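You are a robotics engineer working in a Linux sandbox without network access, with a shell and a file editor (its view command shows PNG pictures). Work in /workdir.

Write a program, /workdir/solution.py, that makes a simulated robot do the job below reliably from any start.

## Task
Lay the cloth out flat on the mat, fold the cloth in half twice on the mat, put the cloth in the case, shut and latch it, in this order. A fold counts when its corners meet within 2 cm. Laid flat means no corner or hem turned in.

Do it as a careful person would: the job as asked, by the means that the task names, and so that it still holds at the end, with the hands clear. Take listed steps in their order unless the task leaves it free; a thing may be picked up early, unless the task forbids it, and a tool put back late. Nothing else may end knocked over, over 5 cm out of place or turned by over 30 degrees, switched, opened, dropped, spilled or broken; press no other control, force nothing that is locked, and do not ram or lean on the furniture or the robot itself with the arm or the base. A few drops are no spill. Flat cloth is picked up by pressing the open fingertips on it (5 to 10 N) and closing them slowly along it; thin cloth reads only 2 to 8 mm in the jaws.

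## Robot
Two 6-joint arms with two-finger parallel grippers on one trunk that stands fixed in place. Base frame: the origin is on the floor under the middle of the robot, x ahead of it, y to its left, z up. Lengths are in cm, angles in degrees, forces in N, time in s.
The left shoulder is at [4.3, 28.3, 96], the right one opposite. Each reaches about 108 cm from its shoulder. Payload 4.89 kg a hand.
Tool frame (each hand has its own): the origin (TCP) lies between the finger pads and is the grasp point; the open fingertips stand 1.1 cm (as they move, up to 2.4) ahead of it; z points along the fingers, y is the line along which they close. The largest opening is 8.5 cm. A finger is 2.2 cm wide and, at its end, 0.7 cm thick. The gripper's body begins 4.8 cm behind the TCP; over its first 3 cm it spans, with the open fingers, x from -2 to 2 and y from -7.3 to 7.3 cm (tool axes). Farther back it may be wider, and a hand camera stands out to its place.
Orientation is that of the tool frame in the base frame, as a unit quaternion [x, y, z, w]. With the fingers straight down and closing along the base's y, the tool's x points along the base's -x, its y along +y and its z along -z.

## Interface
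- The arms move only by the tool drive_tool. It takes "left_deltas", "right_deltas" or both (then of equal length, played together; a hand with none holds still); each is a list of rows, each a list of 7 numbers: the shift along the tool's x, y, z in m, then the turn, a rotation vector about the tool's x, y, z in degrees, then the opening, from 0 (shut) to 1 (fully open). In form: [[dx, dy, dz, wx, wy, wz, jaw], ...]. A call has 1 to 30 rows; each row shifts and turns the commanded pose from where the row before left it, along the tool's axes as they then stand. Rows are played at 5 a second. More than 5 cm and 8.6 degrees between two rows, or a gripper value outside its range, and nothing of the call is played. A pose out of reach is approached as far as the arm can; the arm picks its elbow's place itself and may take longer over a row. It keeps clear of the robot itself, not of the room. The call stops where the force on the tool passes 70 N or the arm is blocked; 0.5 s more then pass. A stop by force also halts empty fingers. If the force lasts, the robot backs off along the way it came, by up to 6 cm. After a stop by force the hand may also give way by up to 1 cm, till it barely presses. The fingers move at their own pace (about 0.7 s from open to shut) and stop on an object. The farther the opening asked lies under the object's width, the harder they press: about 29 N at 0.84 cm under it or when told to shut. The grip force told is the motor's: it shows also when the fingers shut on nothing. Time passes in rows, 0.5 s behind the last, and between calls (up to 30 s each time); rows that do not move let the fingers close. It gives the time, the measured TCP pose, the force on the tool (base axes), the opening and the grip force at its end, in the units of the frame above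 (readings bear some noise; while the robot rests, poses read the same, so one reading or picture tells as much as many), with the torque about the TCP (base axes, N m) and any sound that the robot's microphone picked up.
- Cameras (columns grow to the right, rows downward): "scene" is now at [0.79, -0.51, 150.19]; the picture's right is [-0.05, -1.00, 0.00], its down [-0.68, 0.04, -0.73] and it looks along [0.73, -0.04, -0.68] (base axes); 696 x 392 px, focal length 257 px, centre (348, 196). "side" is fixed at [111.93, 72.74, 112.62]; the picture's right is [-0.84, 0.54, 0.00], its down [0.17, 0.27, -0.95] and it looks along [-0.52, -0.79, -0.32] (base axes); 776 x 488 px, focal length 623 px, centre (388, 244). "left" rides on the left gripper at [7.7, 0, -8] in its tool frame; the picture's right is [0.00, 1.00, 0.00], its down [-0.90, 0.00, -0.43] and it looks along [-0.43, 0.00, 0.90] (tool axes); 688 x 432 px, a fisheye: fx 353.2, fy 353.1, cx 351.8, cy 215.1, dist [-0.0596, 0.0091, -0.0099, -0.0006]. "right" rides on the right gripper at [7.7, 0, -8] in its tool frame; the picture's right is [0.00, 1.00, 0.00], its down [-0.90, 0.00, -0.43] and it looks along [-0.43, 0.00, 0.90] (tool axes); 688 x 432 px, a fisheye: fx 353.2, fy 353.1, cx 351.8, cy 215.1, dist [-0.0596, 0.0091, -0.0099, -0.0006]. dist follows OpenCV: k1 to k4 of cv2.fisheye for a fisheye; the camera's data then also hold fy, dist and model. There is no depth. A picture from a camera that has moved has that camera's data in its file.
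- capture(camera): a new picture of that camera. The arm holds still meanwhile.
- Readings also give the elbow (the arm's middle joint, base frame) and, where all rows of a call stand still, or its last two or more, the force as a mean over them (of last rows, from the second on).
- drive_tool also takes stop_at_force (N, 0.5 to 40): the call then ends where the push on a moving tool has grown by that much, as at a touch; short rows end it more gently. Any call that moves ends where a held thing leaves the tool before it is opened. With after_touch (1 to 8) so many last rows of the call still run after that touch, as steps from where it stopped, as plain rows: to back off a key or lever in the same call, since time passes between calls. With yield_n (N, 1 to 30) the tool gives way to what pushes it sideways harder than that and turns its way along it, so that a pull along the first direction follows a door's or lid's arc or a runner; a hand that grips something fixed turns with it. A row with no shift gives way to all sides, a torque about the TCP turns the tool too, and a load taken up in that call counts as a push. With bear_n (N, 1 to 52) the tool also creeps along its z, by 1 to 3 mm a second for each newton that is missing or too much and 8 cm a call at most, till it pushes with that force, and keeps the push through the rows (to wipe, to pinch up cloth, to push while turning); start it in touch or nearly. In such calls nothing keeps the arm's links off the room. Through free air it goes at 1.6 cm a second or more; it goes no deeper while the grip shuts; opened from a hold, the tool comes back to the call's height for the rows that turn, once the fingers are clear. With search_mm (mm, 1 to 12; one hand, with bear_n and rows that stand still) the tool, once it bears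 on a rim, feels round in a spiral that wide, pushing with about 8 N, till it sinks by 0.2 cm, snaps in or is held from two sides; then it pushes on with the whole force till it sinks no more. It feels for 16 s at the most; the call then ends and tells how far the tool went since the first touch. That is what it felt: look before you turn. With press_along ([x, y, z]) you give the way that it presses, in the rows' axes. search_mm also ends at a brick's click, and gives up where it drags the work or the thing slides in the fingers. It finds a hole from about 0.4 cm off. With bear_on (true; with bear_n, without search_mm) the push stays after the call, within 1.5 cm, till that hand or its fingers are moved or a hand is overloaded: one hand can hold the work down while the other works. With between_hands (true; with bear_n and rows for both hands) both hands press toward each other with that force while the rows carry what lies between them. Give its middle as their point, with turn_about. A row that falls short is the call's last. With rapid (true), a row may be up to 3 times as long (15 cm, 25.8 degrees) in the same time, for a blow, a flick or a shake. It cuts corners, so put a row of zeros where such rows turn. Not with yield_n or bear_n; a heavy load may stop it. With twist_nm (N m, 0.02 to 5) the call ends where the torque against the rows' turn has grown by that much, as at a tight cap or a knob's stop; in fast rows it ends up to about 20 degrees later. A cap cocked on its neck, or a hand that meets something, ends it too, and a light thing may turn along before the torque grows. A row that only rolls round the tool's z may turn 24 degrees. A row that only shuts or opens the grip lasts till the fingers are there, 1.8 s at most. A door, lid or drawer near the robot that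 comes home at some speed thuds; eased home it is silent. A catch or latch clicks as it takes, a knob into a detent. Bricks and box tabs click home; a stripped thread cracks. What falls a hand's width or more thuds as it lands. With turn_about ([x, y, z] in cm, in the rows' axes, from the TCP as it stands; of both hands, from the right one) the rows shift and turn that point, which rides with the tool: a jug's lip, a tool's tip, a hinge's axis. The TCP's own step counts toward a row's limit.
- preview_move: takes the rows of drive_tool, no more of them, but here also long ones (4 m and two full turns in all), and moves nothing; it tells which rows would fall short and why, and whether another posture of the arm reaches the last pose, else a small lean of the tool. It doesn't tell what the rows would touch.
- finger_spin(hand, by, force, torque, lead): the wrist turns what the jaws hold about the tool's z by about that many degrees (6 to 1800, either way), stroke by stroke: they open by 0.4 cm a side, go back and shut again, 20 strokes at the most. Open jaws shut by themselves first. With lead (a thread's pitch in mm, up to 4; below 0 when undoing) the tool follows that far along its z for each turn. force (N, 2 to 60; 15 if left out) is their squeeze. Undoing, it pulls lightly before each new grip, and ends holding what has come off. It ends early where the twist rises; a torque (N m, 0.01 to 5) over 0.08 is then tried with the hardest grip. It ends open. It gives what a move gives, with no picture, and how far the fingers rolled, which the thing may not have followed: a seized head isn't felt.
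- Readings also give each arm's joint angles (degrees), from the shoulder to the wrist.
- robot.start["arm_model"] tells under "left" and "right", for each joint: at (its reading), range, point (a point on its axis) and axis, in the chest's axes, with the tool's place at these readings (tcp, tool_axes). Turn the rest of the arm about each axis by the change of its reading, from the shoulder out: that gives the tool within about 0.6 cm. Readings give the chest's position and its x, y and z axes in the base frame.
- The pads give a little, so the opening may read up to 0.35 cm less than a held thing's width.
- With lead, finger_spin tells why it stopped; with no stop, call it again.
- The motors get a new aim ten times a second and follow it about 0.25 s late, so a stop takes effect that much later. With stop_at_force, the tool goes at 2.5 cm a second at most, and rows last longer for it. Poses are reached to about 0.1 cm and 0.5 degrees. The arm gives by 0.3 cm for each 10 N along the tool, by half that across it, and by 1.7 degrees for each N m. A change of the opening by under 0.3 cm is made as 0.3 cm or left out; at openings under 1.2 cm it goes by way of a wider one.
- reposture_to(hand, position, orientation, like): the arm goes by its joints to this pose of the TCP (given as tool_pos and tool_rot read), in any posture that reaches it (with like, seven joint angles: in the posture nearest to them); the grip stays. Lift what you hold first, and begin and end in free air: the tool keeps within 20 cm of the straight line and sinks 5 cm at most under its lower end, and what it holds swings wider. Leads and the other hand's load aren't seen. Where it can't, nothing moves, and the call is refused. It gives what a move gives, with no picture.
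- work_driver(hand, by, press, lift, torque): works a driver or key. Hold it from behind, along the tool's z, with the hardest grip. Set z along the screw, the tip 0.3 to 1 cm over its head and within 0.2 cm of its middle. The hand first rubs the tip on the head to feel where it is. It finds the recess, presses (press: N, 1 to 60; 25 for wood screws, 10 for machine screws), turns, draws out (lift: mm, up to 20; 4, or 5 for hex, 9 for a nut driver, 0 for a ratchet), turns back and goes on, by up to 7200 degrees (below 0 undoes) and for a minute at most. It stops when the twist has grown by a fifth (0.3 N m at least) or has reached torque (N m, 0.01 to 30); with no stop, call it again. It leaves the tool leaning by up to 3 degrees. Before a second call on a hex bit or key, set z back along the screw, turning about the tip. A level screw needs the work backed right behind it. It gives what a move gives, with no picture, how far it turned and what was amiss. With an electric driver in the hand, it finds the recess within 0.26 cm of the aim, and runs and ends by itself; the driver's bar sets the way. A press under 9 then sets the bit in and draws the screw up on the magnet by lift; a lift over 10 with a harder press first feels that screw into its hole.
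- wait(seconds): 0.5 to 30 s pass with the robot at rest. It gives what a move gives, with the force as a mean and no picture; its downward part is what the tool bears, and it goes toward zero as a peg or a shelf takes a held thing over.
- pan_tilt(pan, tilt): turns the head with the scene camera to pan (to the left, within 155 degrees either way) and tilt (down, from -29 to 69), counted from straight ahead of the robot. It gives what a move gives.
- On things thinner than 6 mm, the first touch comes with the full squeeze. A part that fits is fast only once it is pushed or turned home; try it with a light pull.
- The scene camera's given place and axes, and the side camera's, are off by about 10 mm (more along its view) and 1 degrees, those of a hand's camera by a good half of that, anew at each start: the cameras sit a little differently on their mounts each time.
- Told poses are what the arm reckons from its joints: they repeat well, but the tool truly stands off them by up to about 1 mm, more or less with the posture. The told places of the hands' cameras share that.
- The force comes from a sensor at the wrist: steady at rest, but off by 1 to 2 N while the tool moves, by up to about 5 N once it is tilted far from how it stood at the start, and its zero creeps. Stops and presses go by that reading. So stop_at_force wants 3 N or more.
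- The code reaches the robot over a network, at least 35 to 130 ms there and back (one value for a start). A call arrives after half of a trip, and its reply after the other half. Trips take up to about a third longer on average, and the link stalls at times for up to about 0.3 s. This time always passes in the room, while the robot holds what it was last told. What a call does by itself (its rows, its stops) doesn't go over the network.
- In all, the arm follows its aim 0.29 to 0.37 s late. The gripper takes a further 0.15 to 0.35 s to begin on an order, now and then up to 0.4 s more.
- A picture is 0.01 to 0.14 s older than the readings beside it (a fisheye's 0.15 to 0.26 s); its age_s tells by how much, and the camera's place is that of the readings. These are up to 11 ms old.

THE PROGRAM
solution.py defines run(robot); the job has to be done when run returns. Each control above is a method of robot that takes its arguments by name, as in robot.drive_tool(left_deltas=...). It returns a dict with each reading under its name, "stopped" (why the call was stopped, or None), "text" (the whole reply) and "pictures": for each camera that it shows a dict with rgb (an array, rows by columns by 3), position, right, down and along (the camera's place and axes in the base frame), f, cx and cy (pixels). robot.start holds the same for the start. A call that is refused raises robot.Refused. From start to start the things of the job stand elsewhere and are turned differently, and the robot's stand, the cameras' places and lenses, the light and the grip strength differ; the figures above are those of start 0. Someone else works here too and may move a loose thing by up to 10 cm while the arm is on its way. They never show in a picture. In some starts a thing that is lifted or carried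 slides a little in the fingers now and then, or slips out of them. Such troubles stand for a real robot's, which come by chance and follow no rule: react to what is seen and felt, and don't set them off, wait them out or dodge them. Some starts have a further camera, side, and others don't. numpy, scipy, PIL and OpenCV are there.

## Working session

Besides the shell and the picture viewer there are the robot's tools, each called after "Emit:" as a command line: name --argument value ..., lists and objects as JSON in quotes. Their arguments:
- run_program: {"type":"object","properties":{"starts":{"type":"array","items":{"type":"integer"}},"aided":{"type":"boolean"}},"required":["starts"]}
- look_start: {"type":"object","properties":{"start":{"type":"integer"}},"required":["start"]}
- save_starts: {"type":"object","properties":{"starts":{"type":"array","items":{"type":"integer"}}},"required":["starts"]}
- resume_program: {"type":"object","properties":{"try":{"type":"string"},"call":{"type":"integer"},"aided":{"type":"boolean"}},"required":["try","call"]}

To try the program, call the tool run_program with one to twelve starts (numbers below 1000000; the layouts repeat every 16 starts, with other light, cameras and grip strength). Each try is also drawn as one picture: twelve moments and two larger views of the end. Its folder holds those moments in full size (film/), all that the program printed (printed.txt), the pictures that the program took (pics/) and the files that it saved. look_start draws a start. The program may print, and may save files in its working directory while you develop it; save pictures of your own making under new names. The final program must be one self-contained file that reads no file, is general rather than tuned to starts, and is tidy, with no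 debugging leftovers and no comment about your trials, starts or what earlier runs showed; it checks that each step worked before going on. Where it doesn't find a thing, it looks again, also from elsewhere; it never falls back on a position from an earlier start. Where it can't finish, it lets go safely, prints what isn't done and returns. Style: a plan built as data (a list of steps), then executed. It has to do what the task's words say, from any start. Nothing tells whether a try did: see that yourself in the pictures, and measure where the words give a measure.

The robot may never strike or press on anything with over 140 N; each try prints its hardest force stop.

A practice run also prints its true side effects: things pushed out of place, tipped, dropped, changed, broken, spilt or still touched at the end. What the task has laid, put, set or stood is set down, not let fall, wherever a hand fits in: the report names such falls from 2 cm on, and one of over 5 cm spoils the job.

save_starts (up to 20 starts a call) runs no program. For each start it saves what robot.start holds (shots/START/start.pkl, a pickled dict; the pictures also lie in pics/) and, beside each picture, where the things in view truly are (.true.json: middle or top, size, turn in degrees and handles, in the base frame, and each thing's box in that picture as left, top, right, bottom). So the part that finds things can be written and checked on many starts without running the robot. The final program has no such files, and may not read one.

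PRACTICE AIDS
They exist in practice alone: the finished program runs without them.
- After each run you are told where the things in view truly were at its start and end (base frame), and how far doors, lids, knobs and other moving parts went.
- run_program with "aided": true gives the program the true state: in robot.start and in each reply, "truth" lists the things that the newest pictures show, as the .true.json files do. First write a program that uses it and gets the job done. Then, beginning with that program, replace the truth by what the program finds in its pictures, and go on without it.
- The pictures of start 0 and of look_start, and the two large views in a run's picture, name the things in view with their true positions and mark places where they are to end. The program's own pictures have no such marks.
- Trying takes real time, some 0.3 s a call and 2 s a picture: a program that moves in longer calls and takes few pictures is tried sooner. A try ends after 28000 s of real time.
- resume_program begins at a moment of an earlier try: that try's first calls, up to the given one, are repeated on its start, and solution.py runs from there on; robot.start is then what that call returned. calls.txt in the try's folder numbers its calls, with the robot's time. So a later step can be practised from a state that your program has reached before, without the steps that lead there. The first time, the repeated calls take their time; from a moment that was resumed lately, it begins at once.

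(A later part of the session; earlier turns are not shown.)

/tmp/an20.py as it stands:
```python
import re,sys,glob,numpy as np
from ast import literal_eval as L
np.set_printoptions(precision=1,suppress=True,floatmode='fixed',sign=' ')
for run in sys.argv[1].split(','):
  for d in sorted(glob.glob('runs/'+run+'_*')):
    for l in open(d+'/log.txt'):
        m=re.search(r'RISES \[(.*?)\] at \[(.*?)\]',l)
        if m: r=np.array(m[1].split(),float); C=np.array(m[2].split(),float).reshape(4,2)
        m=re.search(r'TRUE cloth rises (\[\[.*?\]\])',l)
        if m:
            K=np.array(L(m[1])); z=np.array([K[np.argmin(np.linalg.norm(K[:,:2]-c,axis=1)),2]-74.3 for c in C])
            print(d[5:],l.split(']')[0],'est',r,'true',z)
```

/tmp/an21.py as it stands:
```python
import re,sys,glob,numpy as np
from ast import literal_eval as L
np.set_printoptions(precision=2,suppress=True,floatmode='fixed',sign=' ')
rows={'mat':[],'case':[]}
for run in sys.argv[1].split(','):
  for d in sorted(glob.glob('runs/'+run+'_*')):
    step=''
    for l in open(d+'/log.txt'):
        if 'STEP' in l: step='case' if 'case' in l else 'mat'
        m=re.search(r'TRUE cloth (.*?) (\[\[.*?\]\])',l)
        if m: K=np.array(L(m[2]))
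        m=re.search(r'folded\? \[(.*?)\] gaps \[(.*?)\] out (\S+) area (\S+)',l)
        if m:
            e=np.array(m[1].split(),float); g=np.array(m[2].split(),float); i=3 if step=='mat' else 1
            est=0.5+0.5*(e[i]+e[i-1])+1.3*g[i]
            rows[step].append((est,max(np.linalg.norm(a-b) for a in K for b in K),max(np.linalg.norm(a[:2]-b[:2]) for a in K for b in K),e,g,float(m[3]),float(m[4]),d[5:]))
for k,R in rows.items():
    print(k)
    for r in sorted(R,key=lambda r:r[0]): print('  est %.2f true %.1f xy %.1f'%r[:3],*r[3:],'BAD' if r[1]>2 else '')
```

```bash
cd /workdir; cp -r dev dev_bak11; python3 /tmp/an5.py 105; python3 /tmp/an21.py 105; python3 /tmp/an20.py 105; grep -h STACKRISE -A1 runs/105_*/log.txt | cut -c1-200
```

```text
28 
   @129 lay the cloth out flat: <0.30> f? | l3/45:.2 <0.45> L31.8 r1/45:.2 S33.8 <0.44> l2/45:.2 S23.0 <0.68> f? | FACE[0.16, 0.16] S24.5 <1.00> f? 
   @360 fold the cloth once: l2/45:.2(14) 
   @425 fold the cloth again: FACE[0.2, 0.24] <0.27> 
   @490 put the cloth in the case: r2/45:.2(17) FACE[0.24] !!the cloth has come unfolded in the case!! 
   @588 lay the cloth out flat: <0.28> f? | r1/45:.2(9) <0.31> f? | l2/45:.2 !!the cloth slipped out of the fingers!! 
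   @667 lay the cloth out flat: <0.31> f? | l3/45:.32 l3/0:.28 !!the cloth slipped out of the fingers!! 
   @726 lay the cloth out flat: <0.28> f? | l3/45:.2 !!the cloth slipped out of the fingers!! 
   @769 lay the cloth out flat: <0.30> f? | l3/45:.24 l3/0:.2 !!the cloth slipped out of the fingers!! 
   @830 lay the cloth out flat: <0.30> f? | l2/45:.36 l2/0:.32 l2/-45:.28 !!the cloth slipped out of the fingers!! 
   @920 lay the cloth out flat: <0.30> f? | l0/45:.2 <0.36> L28.2 r2/45:.16 !!a hand did not get through (stopped in row 7 !! 
   @1007 lay the cloth out flat: <0.23> f? | l0/45:.28 <0.42> L28.8 r2/45:.0* r2/0:.28 !!a hand did not get through (stopped in row 7 !! 
   @1119 lay the cloth out flat: <0.26> f? | l2/45:.48 l2/0:.24 !!the cloth slipped out of the fingers!! 
   @1196 lay the cloth out flat: <0.25> f? | l3/45:.28 !!the cloth slipped out of the fingers!! 
   @1239 lay the cloth out flat: <0.28> f? |
29 
   @125 lay the cloth out flat: <0.25> f? | l2/45:.2 <0.33> L24.2 r0/45:.15 S24.4 <0.31> <0.32> f? | l1/45:.2 <0.31> L22.8 l2/45:.2 <0.42> L28.3 r0/45:.15 S26.7 <0.36> l1/45:.8 l1/0:.04 l1/-45:.27 S17.3 <0.44> f? | l2/45:.24 <0.38> L26.9 r0/45:.15 S27.5 <0.35> l3/45:.2 S17.8 <0.72> f? | FACE[0.15, 0.2] S24.6 <0.95> f? | <0.95> f? | FACE[0.2, 0.2] S24.9 <0.90> f? | FACE[0.24, 0.2] S25.0 <0.95> f? | <0.96> f? | FACE[0.15, 1.24] FACE[0.15, 1.09] FACE[0.15, 0.2] S21.6 <0.94> f? | FACE[0.15, 0.2] S24.3 <0.96> f? | FACE[0.2, 0.2] S24.4 <0.98> f? | <0.99> f? 
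   @1029 fold the cloth once: l3/45:.2(14) 
   @1090 fold the cloth again: FACE[0.24, 0.24] <0.27> 
   @1150 put the cloth in the case: r3/45:.2(18) FACE[0.24]
30 
   @134 lay the cloth out flat: <0.25> f? | l2/45:.4 l2/0:.22 <0.37> L27.0 r1/45:.29 S26.0 <0.45> l3/45:.25 S18.5 <0.38> f? | l2/45:.22 <0.39> L33.9 r0/45:.22 S33.6 <0.56> l1/45:.22 S21.7 <0.83> f? | FACE[0.14, 0.14] S23.9 <0.99> f? | <1.00> f? 
   @548 fold the cloth once: l2/45:.25(14) 
   @610 fold the cloth again: FACE[0.22, 0.22] <0.27> 
   @674 put the cloth in the case: r2/45:.22(18) FACE[0.25] !!the cloth has come unfolded in the case!! 
   @770 lay the cloth out flat: <0.27> f? | r3/45:.14(8) <0.30> f? | l3/45:.14 l3/0:.22 <0.36> L25.9 r1/45:.0* r1/0:.0* r1/-45:.22 S27.4 <0.50> l0/45:.22 S17.4 <0.60> f? | l1/45:.25 <0.49> L18.7 l3/45:.22 <0.38> L24.7 r1/45:.0* r1/0:.14 r1/-45:.14 r1/45:.14 !!the fingers did not get hold of the cloth!! 
   @1212 lay the cloth out flat: <0.27> f? | l3/45:.36
31 
   @124 lay the cloth out flat: <0.32> f? | l2/45:.2 <0.53> L30.0 r0/45:.2 S29.3 <0.34> l3/45:.2 S18.2 <0.73> f? | !!a hand did not get through (stopped in row 1 !! 
   @281 lay the cloth out flat: <0.72> f? | FACE[0.16, 0.2] S16.0 <0.92> f? | <0.94> f? | FACE[0.16, 0.16] S24.6 <1.00> f? 
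   @442 fold the cloth once: l1/45:.2(14) 
   @502 fold the cloth again: FACE[0.2, 0.24] <0.27> 
   @564 put the cloth in the case: r3/45:.2(18) FACE[0.24]
32 
   @126 lay the cloth out flat: <0.25> f? | l2/45:.24 <0.41> L31.7 r0/45:.19 S33.8 <0.45> l3/45:.19 S19.5 <0.59> f? | FACE[0.17, 0.17] S23.1 <0.99> f? 
   @334 fold the cloth once: l1/45:.24(14) 
   @396 fold the cloth again: FACE[0.19, 0.19] <0.27> 
   @458 put the cloth in the case: r1/45:.17(18) FACE[0.24]
33 
   @127 lay the cloth out flat: <0.30> f? | l2/45:.32 l2/0:.24 <0.33> L25.6 r0/45:.19 S25.1 <0.43> l3/45:.0* l3/0:.0* l3/-45:.24 S22.0 <0.53> f? | l0/0:.72 !!the fingers did not get hold of the cloth!! 
   @381 lay the cloth out flat: <0.52> f? | l2/45:.19 <0.35> L31.3 r0/45:.19 S32.1 <0.36> l3/45:.24 S17.5 <0.69> f? | FACE[0.16, 0.16] S17.0 <0.96> f? | <0.96> f? | FACE[0.16, 0.16] S24.2 <1.00> f? | <0.97> f? | !!the fingers did not get hold of the hem!! 
   @806 lay the cloth out flat: <0.93> f? | l2/45:.19 !!the cloth slipped out of the fingers!! 
   @842 lay the cloth out flat: <0.71> f? | l2/45:.16 !!the cloth slipped out of the fingers!! 
   @880 lay the cloth out flat: <0.52> f? | l0/45:.19 !!the cloth slipped out of the fingers!! 
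   @922 lay the cloth out flat: <0.45> f? | l1/45:.13* l1/0:.19 !!the cloth slipped out of the fingers!! 
   @984 lay the cloth out flat: <0.50> f? | l0/45:.35 l0/0:.24 !!the cloth slipped out of the fingers!! 
   @1054 lay the cloth out flat: <0.39> f? | l0/45:.35 l0/0:.32 l0/-45:.29 !!the cloth slipped out of the fingers!! 
   @1137 lay the cloth out flat: <0.38> f? | l0/45:.29(5) !!the cloth slipped out of the fingers!! 
   @1178 lay the cloth out flat: <0.39> f? | l2/45:.19 !!the cloth slipped out of the fingers!! 
   @1220 lay the cloth out flat: <0.40> f? | l3/45:.19
34 
   @126 lay the cloth out flat: <0.36> f? | l0/45:.24 <0.32> L26.0 r2/45:.2 S26.3 <0.47> l3/45:.44 l3/0:.2 S21.8 <0.70> f? | FACE[0.17, 0.17] S16.8 <1.00> f? 
   @360 fold the cloth once: l0/0:.2(14) 
   @418 fold the cloth again: FACE[1.22, 0.2] FACE[0.24, 0.24] <0.27> !!the corners do not meet on the mat!! 
   @488 lay the cloth out flat: f? | l3/45:.17(15) <0.31> L17.8 l0/45:.2 <0.29> L24.6 r2/45:.17 S25.8 <0.36> l1/45:.17 S16.0 <0.69> f? | FACE[0.2, 0.17] S24.4 <0.98> f? | FACE[0.2, 0.17] S25.1 <0.96> f? | <0.97> f? | FACE[0.2, 0.17] S23.8 <0.95> f? 
   @878 fold the cloth once: l0/45:.2(13) !!the fingers did not take the cloth by its ver!! 
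   @920 lay the cloth out flat: <0.88> f? | FACE[0.17, 0.17] S24.7 <0.99> f? | <1.00> f? | FACE[0.17, 0.17] S25.1 <1.00> f? 
   @1099 fold the cloth once: l0/45:.2(14) 
   @1157 fold the cloth again: FACE[0.2, 0.2] <0.27> !!the corners do not meet on the mat!! 
   @1218 lay the cloth out flat: f? | l0/45:.41(11)
35 
   @134 lay the cloth out flat: <0.27> f? | l2/45:.22 <0.27> L18.8 l0/45:.0*(5) l0/0:.15 <0.43> L23.9 r3/45:.18 S23.8 <0.63> l2/45:.22 S19.2 <0.81> f? | FACE[0.15, 0.15] S24.9 <1.00> f? 
   @404 fold the cloth once: l2/45:.22(14) 
   @467 fold the cloth again: FACE[0.22, 0.18] <0.28> 
   @531 put the cloth in the case: r1/45:.15(17) FACE[0.22] !!the case is nowhere to be seen!! !!the case is nowhere to be seen!! !!the case is nowhere to be seen!! !!the case is nowhere to be seen!! !!the case is nowhere to be seen!! !!the case is nowhere to be seen!! !!the case has been moved!! !!the case is nowhere to be seen!! !!the hand cannot take the case!! !!a hand did not get through (fell short)!! !!a hand did not get through (fell short)!! !!a hand did not get through (fell short)!! !!a hand did not get through (fell short)!! !!a hand did not get through (fell short)!! !!a hand did not get through (fell short)!! !!a hand did not get through (fell short)!! !!a hand did not get through (fell short)!! !!a hand did not get through (fell short)!! !!a hand did not get through (fell short)!! !!a hand did not get through (fell short)!! !!a hand did not get through (fell short)!!
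36 
   @126 lay the cloth out flat: <0.27> f? | l2/45:.19 <0.39> L29.0 r0/45:.19 S29.2 <0.47> l1/45:.24 S20.5 <0.77> f? | FACE[0.16, 0.16] S24.5 <1.00> f? 
   @337 fold the cloth once: l3/45:.19(14) 
   @398 fold the cloth again: FACE[0.19, 0.19] <0.27> 
   @460 put the cloth in the case: r3/45:.16(18) FACE[0.24]
37 
   @126 lay the cloth out flat: <0.24> f? | l2/45:.23 <0.29> L19.1 l0/45:.39 l0/0:.21 <0.32> L23.3 r2/45:.21 S25.3 <0.43> l3/45:.23 S19.4 <0.52> f? | l2/45:.21 <0.26> L20.2 l0/45:.36 l0/0:.23 <0.24> L15.6 l2/45:.16 <0.33> L33.0 r0/45:.16 S35.1 <0.48> l3/45:.21 S21.6 <0.35> f? | l2/45:.21 <0.32> L30.2 r0/45:.0* r0/0:.21(5) S27.3 <0.35> <0.37> f? | l2/45:.29 <0.40> L28.2 r0/45:.23 S30.4 <0.42> l3/45:.29 l3/0:.21 S20.5 <0.30> f? | l2/45:.31 l2/0:.36 l2/-45:.52 <0.27> L27.3 r0/45:.23 S26.8 <0.38> l1/45:.21 S18.0 <0.75> f? | FACE[0.16, 0.21] S24.1 <0.98> f? | <0.99> f? 
   @1167 fold the cloth once: l3/45:.23(14) !!the fingers did not take the cloth by its ver!! 
   @1210 lay the cloth out flat: <0.87> f? |
38 
   @127 lay the cloth out flat: <0.25> f? | l3/45:.15 <0.21> L12.3 l0/45:.24 <0.45> L27.0 r2/45:.24 S28.3 <0.38> l1/45:.2 S18.5 <0.71> f? | FACE[0.2, 0.15] S24.9 <0.96> f? 
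   @398 fold the cloth once: l0/45:.24(13) 
   @458 fold the cloth again: FACE[0.2, 0.2] <0.27> 
   @523 put the cloth in the case: r3/45:.15(18) FACE[0.24] !!the lid is out of reach!! !!the lid is out of reach!! !!the lid is out of reach!! !!the lid is out of reach!! !!the lid is out of reach!! !!the lid is out of reach!! !!the lid is out of reach!! !!the lid is out of reach!! !!the lid is out of reach!! !!the lid is out of reach!! !!the lid is out of reach!! !!the lid is out of reach!! !!the lid is out of reach!! !!the lid is out of reach!! !!the lid is out of reach!! !!the lid is out of reach!! !!the lid is out of reach!! !!the lid is out of reach!! !!the lid is out of reach!! !!the lid is out of reach!! !!the lid is out of reach!!
40 
   @127 lay the cloth out flat: <0.34> f? | l3/45:.27 <0.38> L27.6 r0/45:.2 S29.1 <0.44> l0/45:.2 S16.7 <0.43> f? | l3/45:.2 <0.48> L30.4 r1/45:.2 S31.6 <0.44> l2/45:.27 S19.6 <0.80> f? | FACE[0.17, 0.17] S24.9 <1.00> f? 
   @458 fold the cloth once: l2/45:.2(14) 
   @519 fold the cloth again: FACE[0.2, 0.24] <0.27> !!the corners do not meet on the mat!! 
   @580 lay the cloth out flat: f? | l3/45:.71(10) l3/0:.2(12) <0.35> L25.5 r3/45:.2 S27.2 <0.62> l3/45:.2 S17.3 <0.86> f? | FACE[0.17, 0.17] S24.8 <0.99> f? 
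   @805 fold the cloth once: l3/45:.2(14) 
   @866 fold the cloth again: FACE[0.24, 0.24] <0.26> !!the corners do not meet on the mat!! 
   @927 lay the cloth out flat: f? | l3/45:.27(12) <0.30> L26.7 r0/45:.2 S26.7 <0.47> l1/45:.2 S17.7 <0.60> f? | FACE[0.17, 0.17] S16.8 <0.85> f? | FACE[0.17, 0.17] S21.6 <0.83> f? |
parity 0 turn 0 12 miss 0 thick 4
parity 0 turn 45 62 miss 2 thick 10
parity 1 turn 0 10 miss 2 thick 1
parity 1 turn 45 45 miss 4 thick 5
mat
  est 0.93 true 1.4 xy 1.0 [ 0.24  0.46  0.08  0.45] [ 0.37  0.23  0.38  0.13] 0.24 0.266 105_start129 
  est 1.06 true 0.6 xy 0.6 [ 0.42  0.45  0.30  0.17] [ 0.18  0.26  0.14  0.25] 0.17 0.267 105_start140 
  est 1.07 true 0.9 xy 0.6 [ 0.15  0.29  0.15  0.36] [ 0.27  0.06  0.31  0.24] 0.31 0.264 105_start130 
  est 1.33 true 0.6 xy 0.5 [ 0.19  0.30 -0.05  0.54] [ 0.24  0.25  0.31  0.45] 0.21 0.264 105_start131 
  est 1.44 true 1.0 xy 0.9 [ 0.26  0.69  0.45  0.47] [ 0.17  0.24  0.37  0.37] 0.25 0.273 105_start136 
  est 1.69 true 1.1 xy 1.1 [ 0.65  0.47  0.13  1.02] [ 0.30  0.24  0.22  0.47] 0.26 0.276 105_start132 
  est 1.75 true 1.3 xy 1.3 [ 0.31  0.61  0.39  0.74] [ 0.20  0.14  0.07  0.53] 0.23 0.274 105_start138 
  est 1.86 true 1.0 xy 1.0 [ 0.42  0.74  0.60  0.70] [ 0.90  0.23  0.46  0.55] 0.22 0.275 105_start135 
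  est 2.14 true 1.3 xy 1.3 [ 0.29  0.42  0.12  0.95] [ 0.18  0.09  0.15  0.85] 0.34 0.271 105_start128 
  est 2.26 true 1.9 xy 1.3 [-0.14  0.27  0.17  0.69] [ 0.08  0.32  0.02  1.02] 0.2 0.263 105_start134 
  est 2.36 true 2.8 xy 2.5 [ 0.20  0.66  0.38  0.60] [ 0.24  0.22  0.13  1.05] 0.29 0.27 105_start134 BAD
  est 2.52 true 1.2 xy 1.1 [ 0.14  0.40  0.37  1.06] [ 0.23  0.15  0.37  1.00] 0.24 0.272 105_start140 
case
  est 1.11 true 1.8 xy 1.2 [ 0.44 -0.23  0.57 -0.31] [ 0.27  0.39  0.38  0.13] 0.18 0.258 105_start129 
  est 1.39 true 0.9 xy 0.9 [ 0.57 -0.03  0.60 -0.39] [ 0.30  0.48  0.24  0.18] 0.29 0.26 105_start136 
  est 1.40 true 1.3 xy 1.3 [ 0.37  0.55  0.88  0.14] [ 0.86  0.34  0.53  0.10] 0.31 0.271 105_start135 
  est 1.42 true 1.2 xy 1.2 [ 0.41  0.20  0.93 -0.15] [ 0.12  0.47  0.65  0.08] 0.41 0.266 105_start132 
  est 1.43 true 1.0 xy 0.9 [ 0.42 -0.06  0.62 -0.47] [ 0.13  0.58  0.39  0.05] 0.27 0.259 105_start131 
  est 1.68 true 1.2 xy 0.9 [ 0.68  0.38  0.70  0.17] [ 0.19  0.50  0.19  0.16] 0.24 0.272 105_start138 
  est 2.13 true 1.2 xy 1.2 [ 1.45  0.06  0.74 -0.19] [ 0.38  0.67  0.25  0.19] 0.46 0.272 105_start128 
  est 2.25 true 1.6 xy 1.6 [ 1.54 -0.32  0.62 -0.32] [ 0.22  0.88  0.35  0.05] 0.26 0.266 105_start130 
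105_start128 [178 360s est [-0.0  0.3 -0.1  0.2] true [ 0.0  0.6  0.0  0.3]
105_start128 [238 490s est [-0.0  0.3 -0.1  0.2] true [ 0.0  0.0  0.4  0.3]
105_start129 [521 1029s est [-0.0  0.4  1.6  0.0] true [ 0.0  0.9  1.4  0.0]
105_start129 [581 1150s est [-0.0  0.4  1.6  0.0] true [ 0.0  0.0  1.0  0.9]
105_start130 [254 548s est [ 0.4 -0.2  0.0  0.8] true [ 0.4  0.0  0.1  1.2]
105_start130 [314 674s est [ 0.4 -0.2  0.0  0.8] true [ 0.1  0.1  0.8  0.8]
105_start131 [222 442s est [-0.2 -0.1 -0.1 -0.1] true [ 0.0  0.0  0.0  0.0]
105_start131 [282 564s est [-0.2 -0.1 -0.1 -0.1] true [ 0.0  0.3  0.3  0.2]
105_start132 [169 334s est [ 0.2  0.0 -0.0  0.0] true [ 0.0  0.0  0.0  0.0]
105_start132 [229 458s est [ 0.2  0.0 -0.0  0.0] true [ 0.1  0.1  0.1  0.0]
105_start134 [179 360s est [ 0.1  0.3  0.3 -0.1] true [ 0.0  0.7  1.1  0.0]
105_start134 [429 878s est [-0.2  1.2 -0.1 -0.1] true [ 0.0  1.5  0.9  0.0]
105_start134 [545 1099s est [ 0.0  0.3  0.7  0.2] true [ 0.0  0.5  0.9  0.2]
105_start135 [188 404s est [ 0.0  0.2  0.8  0.4] true [ 0.0  0.0  0.4  0.0]
105_start135 [248 531s est [ 0.0  0.2  0.8  0.4] true [ 0.1  0.1  0.2  0.2]
105_start136 [169 337s est [ 0.1  0.0  0.6  0.4] true [ 0.0  0.0  0.0  0.5]
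105_start136 [229 460s est [ 0.1  0.0  0.6  0.4] true [ 0.0  0.0  0.3  0.3]
105_start137 [520 1167s est [ 0.0 -0.2  0.3  1.1] true [ 0.0  0.0  0.0  1.4]
105_start138 [197 398s est [ 0.4  0.1  0.2 -0.1] true [ 0.0  0.4  0.0  0.0]
105_start138 [257 523s est [ 0.4  0.1  0.2 -0.1] true [ 0.0  0.0  0.2  0.3]
105_start140 [225 458s est [-0.1 -0.1  0.2  0.0] true [ 0.0  0.0  0.0  0.0]
105_start140 [385 805s est [ 0.0 -0.2  0.2  0.0] true [ 0.0  0.0  0.0  0.0]
[238 490s] STACKRISE [0.26] at [ 67.79   2.45  81.68   2.18  81.38 -11.85  67.65 -12.1 ]
[238 490s] TRUE cloth rises [[68.2, -11.8, 74.6], [68.4, -11.9, 74.7], [67.9, -10.8, 74.3], [67.5, -11.0, 74.4]] top 75.5 d01,12,23,30,02,13=[0.2 1.3 0.5 1.1 1.1 1.3] open 0.27
--
[581 1150s] STACKRISE [0.77] at [ 67.69   2.12  81.73   2.42  82.22 -11.84  68.34 -12.12]
[581 1150s] TRUE cloth rises [[68.6, -12.3, 75.3], [68.2, -11.8, 75.2], [68.2, -11.6, 74.4], [68.2, -11.4, 74.3]] top 76.0 d01,12,23,30,02,13=[0.6 0.8 0.2 1.4 1.2 1. ] open 0.27
--
[314 674s] STACKRISE [0.49] at [ 68.39   0.46  82.22   1.75  83.65 -12.2   69.83 -13.57]
[314 674s] TRUE cloth rises [[69.8, -13.4, 75.1], [69.7, -13.0, 74.3], [70.0, -12.8, 74.4], [69.8, -13.2, 74.4]] top 75.4 d01,12,23,30,02,13=[0.9 0.4 0.4 0.7 0.9 0.2] open 0.27
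--
[282 564s] STACKRISE [0.19] at [ 68.02   2.35  81.99   2.35  82.05 -11.72  68.33 -11.96]
[282 564s] TRUE cloth rises [[68.5, -11.8, 74.5], [68.3, -11.4, 74.3], [68.3, -11.3, 74.3], [68.8, -11.5, 74.6]] top 75.7 d01,12,23,30,02,13=[0.5 0.1 0.6 0.4 0.6 0.6] open 0.27
--
[229 458s] STACKRISE [0.12] at [ 67.52   1.41  81.82   1.96  82.23 -12.17  68.48 -13.25]
[229 458s] TRUE cloth rises [[68.6, -12.9, 74.4], [68.4, -12.0, 74.4], [68.4, -12.3, 74.3], [68.7, -13.1, 74.4]] top 75.7 d01,12,23,30,02,13=[0.9 0.3 0.9 0.2 0.6 1.1] open 0.27
--
[248 531s] STACKRISE [0.48] at [ 67.07  -8.33  81.23  -7.91  82.08 -22.37  67.75 -22.75]
[248 531s] TRUE cloth rises [[67.7, -22.3, 74.4], [68.5, -21.7, 74.4], [68.3, -21.8, 74.3], [68.5, -22.6, 74.5]] top 76.4 d01,12,23,30,02,13=[1.  0.2 0.8 0.9 0.8 0.9] open 0.28
--
[229 460s] STACKRISE [0.24] at [ 67.78   2.57  81.71   2.79  81.9  -11.57  67.79 -11.58]
[229 460s] TRUE cloth rises [[68.1, -11.7, 74.6], [67.7, -11.2, 74.5], [67.9, -11.1, 74.4], [67.9, -10.8, 74.3]] top 75.9 d01,12,23,30,02,13=[0.6 0.2 0.3 1.  0.7 0.5] open 0.27
--
[257 523s] STACKRISE [0.35] at [ 72.69   0.44  86.53   1.83  87.96 -12.31  74.05 -13.84]
[257 523s] TRUE cloth rises [[74.0, -12.9, 74.3], [74.7, -13.5, 74.5], [74.5, -13.9, 74.6], [74.1, -12.7, 74.3]] top 76.2 d01,12,23,30,02,13=[0.9 0.5 1.3 0.2 1.2 1. ] open 0.27
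```

```bash
cd /workdir; grep -n "STEP put the case back" runs/105_start135/log.txt | head -1; grep -v "  view\|saved\|landed" runs/105_start135/log.txt | awk '/STEP put the case back/{f=1} f' | head -60 | cut -c1-260
```

```text
384:[298 623s] STEP put the case back
[298 623s] STEP put the case back
[299 626s]   drive  l [ 50.1  47.1 109.5  -0.2  -0.1   0.5] w8.47 F[-1.7 -0.6 -0.5] | r [ 68.4 -52.6 118.2 -25.3   3.4  -1.5] w8.47 F[-0.6  0.2 -0.5]  
[302 630s]   drive  l [ 50.1  47.  109.5  -0.2  -0.1   0.5] w8.47 F[-1.7 -0.5 -0.5] | r [ 68.1 -75.4 118.2  20.1   3.9   1.5] w8.47 F[-0.6  0.7 -0.9]  
[304 630s] case Case(centre=array([ 76.16, -65.45]), yaw=np.float64(89.94601051446749), z=np.float64(74.0600199999), lid=np.float64(110.9194588813552)) 0.92 TRUE {'name': 'case', 'top': [76.0, -65.1, 74.4], 'size': [18.0, 18.0], 'yaw': -180.0, 'centre': [76.0,
[304 630s] carry options [np.float64(3.6), np.float64(7.8), np.float64(0.9), np.float64(1.0)]
[305 637s]   drive  l [ 50.1  47.1 109.5  -0.2  -0.1   0.5] w8.47 F[-1.4 -0.4 -0.7] | r [ 85.3 -66.5  86.1 -89.9   0.1  -0.2] w5.00 F[-0.7  0.2 -0.6]  
[307 637s] in place? 0.97 271
[308 640s]   drive  l [ 50.1  47.1 109.5  -0.2  -0.1   0.5] w8.47 F[-1.5 -0.1 -0.6] | r [ 85.3 -66.5  81.  -89.9   0.1  -0.2] w3.00 F[-0.4  0.8 -0.1]  
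[309 643s]   drive {'stop_at_force': 5.0} l [ 50.1  47.1 109.5  -0.2  -0.1   0.5] w8.47 F[-1.4 -0.1 -0.7] | r [ 85.3 -66.5  77.1 -89.9  -0.    0.3] w3.00 F[-0.1  0.8 -0.8]  
[310 644s]   drive  l [ 50.1  47.1 109.5  -0.2  -0.1   0.5] w8.47 F[-1.5 -0.  -0.6] | r [ 85.2 -66.5  77.1 -89.9  -0.    0.3] w0.30 F[-1.3  0.7 -0.6]  
[311 646s]   drive  l [ 50.1  47.  109.5  -0.2  -0.1   0.5] w8.47 F[-1.5  0.1 -0.7] | r [ 85.4 -66.5  77.8 -90.4   1.   -0. ] w0.33 F[-0.6  0.7 -6.5]  
[312 652s]   drive  l [ 50.   47.1 109.5  -0.2  -0.1   0.5] w8.47 F[-0.2  0.7  0.1] | r [ 65.6 -41.7  79.   84.2   1.7  -1. ] w1.04 F[ 2.  -8.9  6.7]  
[313 653s]   drive  l [ 50.   47.  109.6  -0.2   0.    0.5] w8.47 F[-0.3  0.3 -0.3] | r [ 65.5 -41.6  78.7  85.5   1.6   0.1] w0.89 F[ -9.7 -20.1  25.1]  
[314 654s]   drive {'stop_at_force': 8.0} l [ 50.1  47.  109.5  -0.2  -0.1   0.5] w8.47 F[-0.4 -0.6  0.5] | r [ 65.5 -41.6  78.7  85.4   2.5   0.3] w0.89 F[-0.2 -1.3  1.7] stopped in row 4 (right hand): the force on the tool changed by as much as was asked; th
[315 656s]   drive  l [ 50.   47.1 109.5  -0.2  -0.1   0.5] w8.47 F[-0.6 -0.4  0.4] | r [ 65.6 -41.6  78.8  85.3   3.3   0.4] w3.00 F[-1.1  0.5 -0.5]  
[316 662s]   drive  l [ 50.1  47.1 109.5  -0.2  -0.1   0.5] w8.47 F[-0.4 -0.6  0.5] | r [ 67.6 -29.8 117.8 -25.    2.3  -1.4] w8.47 F[-0.4  0.9 -6.4]  
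[317 663s]   drive  l [ 50.1  47.1 109.5  -0.2  -0.1   0.5] w8.47 F[-0.8  0.4  0.6] | r [ 66.6 -30.1 118.1 -24.7   3.6  -1.7] w8.47 F[-1.   0.8 -6. ]  
[320 667s]   drive  l [ 50.1  47.1 109.5  -0.2  -0.1   0.5] w8.47 F[-0.7  0.6  0.7] | r [ 66.4 -52.9 118.4  20.2   3.5   1.5] w8.47 F[-0.5  1.1 -5.6]  
[322 667s] case Case(centre=array([ 76.29, -58.26]), yaw=np.float64(195.4071334766244), z=np.float64(74.0600199999), lid=112.0) 0.18 TRUE {'name': 'case', 'top': [66.5, -63.7, 121.5], 'size': [18.6, 19.5, 5.8], 'yaw': 133.0, 'centre': [65.5, -61.4, 121.1], 'ti
[323 671s]   drive  l [ 50.   47.1 109.5  -0.2  -0.1   0.5] w8.47 F[-1.2  0.9  0.5] | r [ 50.1 -47.2 109.   -0.2   0.1  -0.1] w8.47 F[-1.   0.5 -6. ]  
[327 677s]   drive  l [ 50.1  47.1 109.5  -0.2  -0.1   0.5] w8.47 F[-1.1  0.9  0.7] | r [ 76.5 -61.6 118.4 -24.8   3.6  -1.6] w8.47 F[-0.5  0.7 -6.7]  
[330 681s]   drive  l [ 50.1  47.  109.5  -0.2  -0.1   0.5] w8.47 F[-1.2  0.8  0.3] | r [ 76.2 -84.5 118.4  19.9  12.9  -4.4] w8.47 F[-1.   1.5 -6.2]  
[332 681s] case Case(centre=array([ 86.93, -77.26]), yaw=np.float64(153.07302218127705), z=np.float64(74.0600199999), lid=112.0) 0.11 TRUE {'name': 'case', 'top': [75.5, -93.9, 121.8], 'size': [18.6, 19.5, 5.8], 'yaw': 162.0, 'centre': [74.5, -91.6, 121.4], 't
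[341 681s] TROUBLE the case is nowhere to be seen
[342 694s]   drive  l [ 50.1  47.1 109.5  -0.2  -0.1   0.5] w8.47 F[-0.2  0.6  0. ] | r [ 49.9 -47.1 108.8   0.2   0.1  -0.2] w8.47 F[-1.3  0.7 -6.5]  
[342 694s] STEP put the case back
[343 697s]   drive  l [ 50.1  47.1 109.5  -0.2  -0.1   0.5] w8.47 F[-0.5  0.4 -0.2] | r [ 66.7 -30.  118.  -25.    3.4  -1.6] w8.47 F[-0.3  0.6 -6.1]  
[346 701s]   drive  l [ 50.1  47.1 109.5  -0.2  -0.1   0.5] w8.47 F[-0.3  0.4 -0.5] | r [ 66.2 -52.8 118.4  19.9   3.5   1.4] w8.47 F[-0.3  1.2 -6.1]  
[348 701s] case Case(centre=array([ 88.57, -52.07]), yaw=np.float64(37.159109254413764), z=np.float64(74.0600199999), lid=np.float64(415.66063164131054)) 0.27 TRUE {'name': 'case', 'top': [66.3, -63.5, 121.3], 'size': [18.6, 19.5, 5.8], 'yaw': 140.0, 'centre':
[349 707s]   drive  l [ 50.1  47.1 109.5  -0.2  -0.1   0.5] w8.47 F[-0.1  0.2 -0.6] | r [ 50.  -47.1 109.1  -0.1   0.3   0.2] w8.47 F[-0.5  0.5 -5.9]  
[353 712s]   drive  l [ 50.1  47.1 109.5  -0.2  -0.1   0.5] w8.47 F[-0.4  0.2 -0.8] | r [ 72.  -60.9 118.3 -25.1   3.7  -2. ] w8.47 F[ 0.2  0.8 -7. ]  
[356 716s]   drive  l [ 50.1  47.  109.5  -0.2  -0.1   0.5] w8.47 F[-0.6  0.3  0. ] | r [ 71.6 -83.8 118.2  20.3   6.6  -0.6] w8.47 F[-0.5  1.2 -6.9]  
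[358 716s] case Case(centre=array([ 96.9, -84.3]), yaw=np.float64(40.3770216007643), z=np.float64(74.0600199999), lid=np.float64(416.067751273889)) 0.18 TRUE {'name': 'case', 'top': [71.6, -94.3, 121.5], 'size': [18.6, 19.5, 5.8], 'yaw': 143.0, 'centre': [70.7
[367 716s] TROUBLE the case is nowhere to be seen
[368 731s]   drive  l [ 50.   47.1 109.5  -0.2  -0.1   0.5] w8.47 F[-1.  -0.4  0.1] | r [ 50.1 -47.1 108.8  -0.1   0.5   0.1] w8.47 F[-0.5  0.6 -5.8]  
[368 731s] STEP put the case back
[369 734s]   drive  l [ 50.1  47.1 109.5  -0.2  -0.1   0.5] w8.47 F[-1.1  0.2  0.1] | r [ 66.7 -29.9 117.9 -24.8   3.7  -1.8] w8.47 F[-0.6  0.6 -6.6]  
[372 738s]   drive  l [ 50.1  47.1 109.5  -0.2  -0.1   0.5] w8.47 F[-1.   0.7  0.2] | r [ 66.2 -52.8 118.5  19.9   3.1   1.4] w8.47 F[-1.   1.4 -6.2]  
[374 738s] case Case(centre=array([ 88.57, -52.15]), yaw=np.float64(36.260508996559366), z=np.float64(74.0600199999), lid=np.float64(56.76878881712048)) 0.28 TRUE {'name': 'case', 'top': [66.1, -63.5, 121.4], 'size': [18.6, 19.5, 5.8], 'yaw': 138.0, 'centre': 
[375 743s]   drive  l [ 50.1  47.1 109.5  -0.2  -0.1   0.5] w8.47 F[-0.9  0.7  0. ] | r [ 50.  -47.1 108.9  -0.2   0.5  -0.2] w8.47 F[-0.6  0.7 -5.9]  
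[379 748s]   drive  l [ 50.1  47.1 109.5  -0.2  -0.1   0.5] w8.47 F[-0.9  0.3 -0.1] | r [ 71.9 -61.  118.3 -25.    3.6  -1.8] w8.47 F[-0.8  1.4 -6.5]  
[382 752s]   drive  l [ 50.1  47.  109.5  -0.2  -0.1   0.5] w8.47 F[-0.4  0.4 -0.6] | r [ 71.6 -83.8 118.3  20.    6.7  -0.6] w8.47 F[-0.7  1.4 -6. ]  
[384 752s] case Case(centre=array([ 97.24, -84.68]), yaw=np.float64(38.91497565909072), z=np.float64(74.0600199999), lid=np.float64(416.85744376393444)) 0.18 TRUE {'name': 'case', 'top': [71.3, -94.3, 121.6], 'size': [18.6, 19.5, 5.8], 'yaw': 143.0, 'centre': 
[393 752s] TROUBLE the case is nowhere to be seen
[394 768s]   drive  l [ 50.1  47.1 109.5  -0.2  -0.1   0.5] w8.47 F[-0.4  0.5 -0.2] | r [ 50.1 -47.1 108.7   0.    0.3  -0.3] w8.47 F[ 0.3  0.5 -5.6]  
[394 768s] STEP put the case back
[395 771s]   drive  l [ 50.1  47.1 109.5  -0.2  -0.1   0.5] w8.47 F[-0.5  0.4 -0.1] | r [ 66.6 -30.  118.  -25.    3.8  -1.5] w8.47 F[-0.7  1.  -6.2]  
[398 775s]   drive  l [ 50.1  47.1 109.5  -0.2  -0.1   0.5] w8.47 F[-0.4  0.2  0. ] | r [ 66.3 -52.9 118.3  19.8   3.2   1.8] w8.47 F[-0.9  0.6 -6. ]  
[400 775s] case Case(centre=array([ 73.45, -62.71]), yaw=np.float64(214.72413777184752), z=np.float64(74.0600199999), lid=np.float64(118.23488459688531)) 0.34 TRUE {'name': 'case', 'top': [66.0, -63.5, 121.2], 'size': [18.6, 19.5, 5.8], 'yaw': 140.0, 'centre':
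[401 780s]   drive  l [ 50.1  47.1 109.5  -0.2  -0.1   0.5] w8.47 F[-0.6  0.4 -0.1] | r [ 50.  -47.2 109.1   0.3   0.5  -0.5] w8.47 F[ 0.3  0.4 -6.5]  
[405 785s]   drive  l [ 50.1  47.1 109.5  -0.2  -0.1   0.5] w8.47 F[-0.8  0.3 -0.2] | r [ 72.4 -61.6 118.1 -24.8   3.7  -1.6] w8.47 F[-0.4  0.2 -6. ]  
[408 789s]   drive  l [ 50.1  47.1 109.5  -0.2  -0.1   0.5] w8.47 F[-0.8  0.6  0. ] | r [ 72.  -84.3 118.3  19.8   7.2  -1.2] w8.47 F[-0.4  1.3 -5.9]  
[410 789s] case Case(centre=array([ 89.52, -77.2 ]), yaw=np.float64(-7.770187204927631), z=np.float64(74.0600199999), lid=np.float64(61.565262179950295)) 0.18 TRUE {'name': 'case', 'top': [71.3, -94.7, 121.6], 'size': [18.6, 19.5, 5.8], 'yaw': 142.0, 'centre':
[419 789s] TROUBLE the case is nowhere to be seen
[420 804s]   drive  l [ 50.1  47.1 109.5  -0.2  -0.1   0.5] w8.47 F[-0.4  0.7  0.3] | r [ 50.  -47.1 108.8   0.2   0.2   0.2] w8.47 F[-0.4  0.3 -6.2]  
[420 804s] STEP put the case back
[421 806s]   drive  l [ 50.1  47.1 109.5  -0.2  -0.1   0.5] w8.47 F[-0.9  0.7  0.2] | r [ 66.7 -30.  118.  -25.1   3.9  -2.2] w8.47 F[-0.9  0.6 -6.1]  
[424 810s]   drive  l [ 50.1  47.1 109.5  -0.2  -0.1   0.5] w8.47 F[-0.8  0.4 -0.2] | r [ 66.2 -52.9 118.3  19.9   3.3   1.5] w8.47 F[-0.4  1.  -6.2]  
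[426 810s] case Case(centre=array([ 68.14, -57.46]), yaw=np.float64(186.7401914121717), z=np.float64(74.0600199999), lid=np.float64(165.58328818825953)) 0.51 TRUE {'name': 'case', 'top': [65.8, -63.5, 121.1], 'size': [18.6, 19.5, 5.8], 'yaw': 141.0, 'centre': 
[427 816s]   drive  l [ 50.1  47.1 109.5  -0.2  -0.1   0.5] w8.47 F[ 0.1  0.6 -0.1] | r [ 50.1 -47.  109.1   0.1   0.3   0. ] w8.47 F[-0.7  0.3 -6.3]  
```

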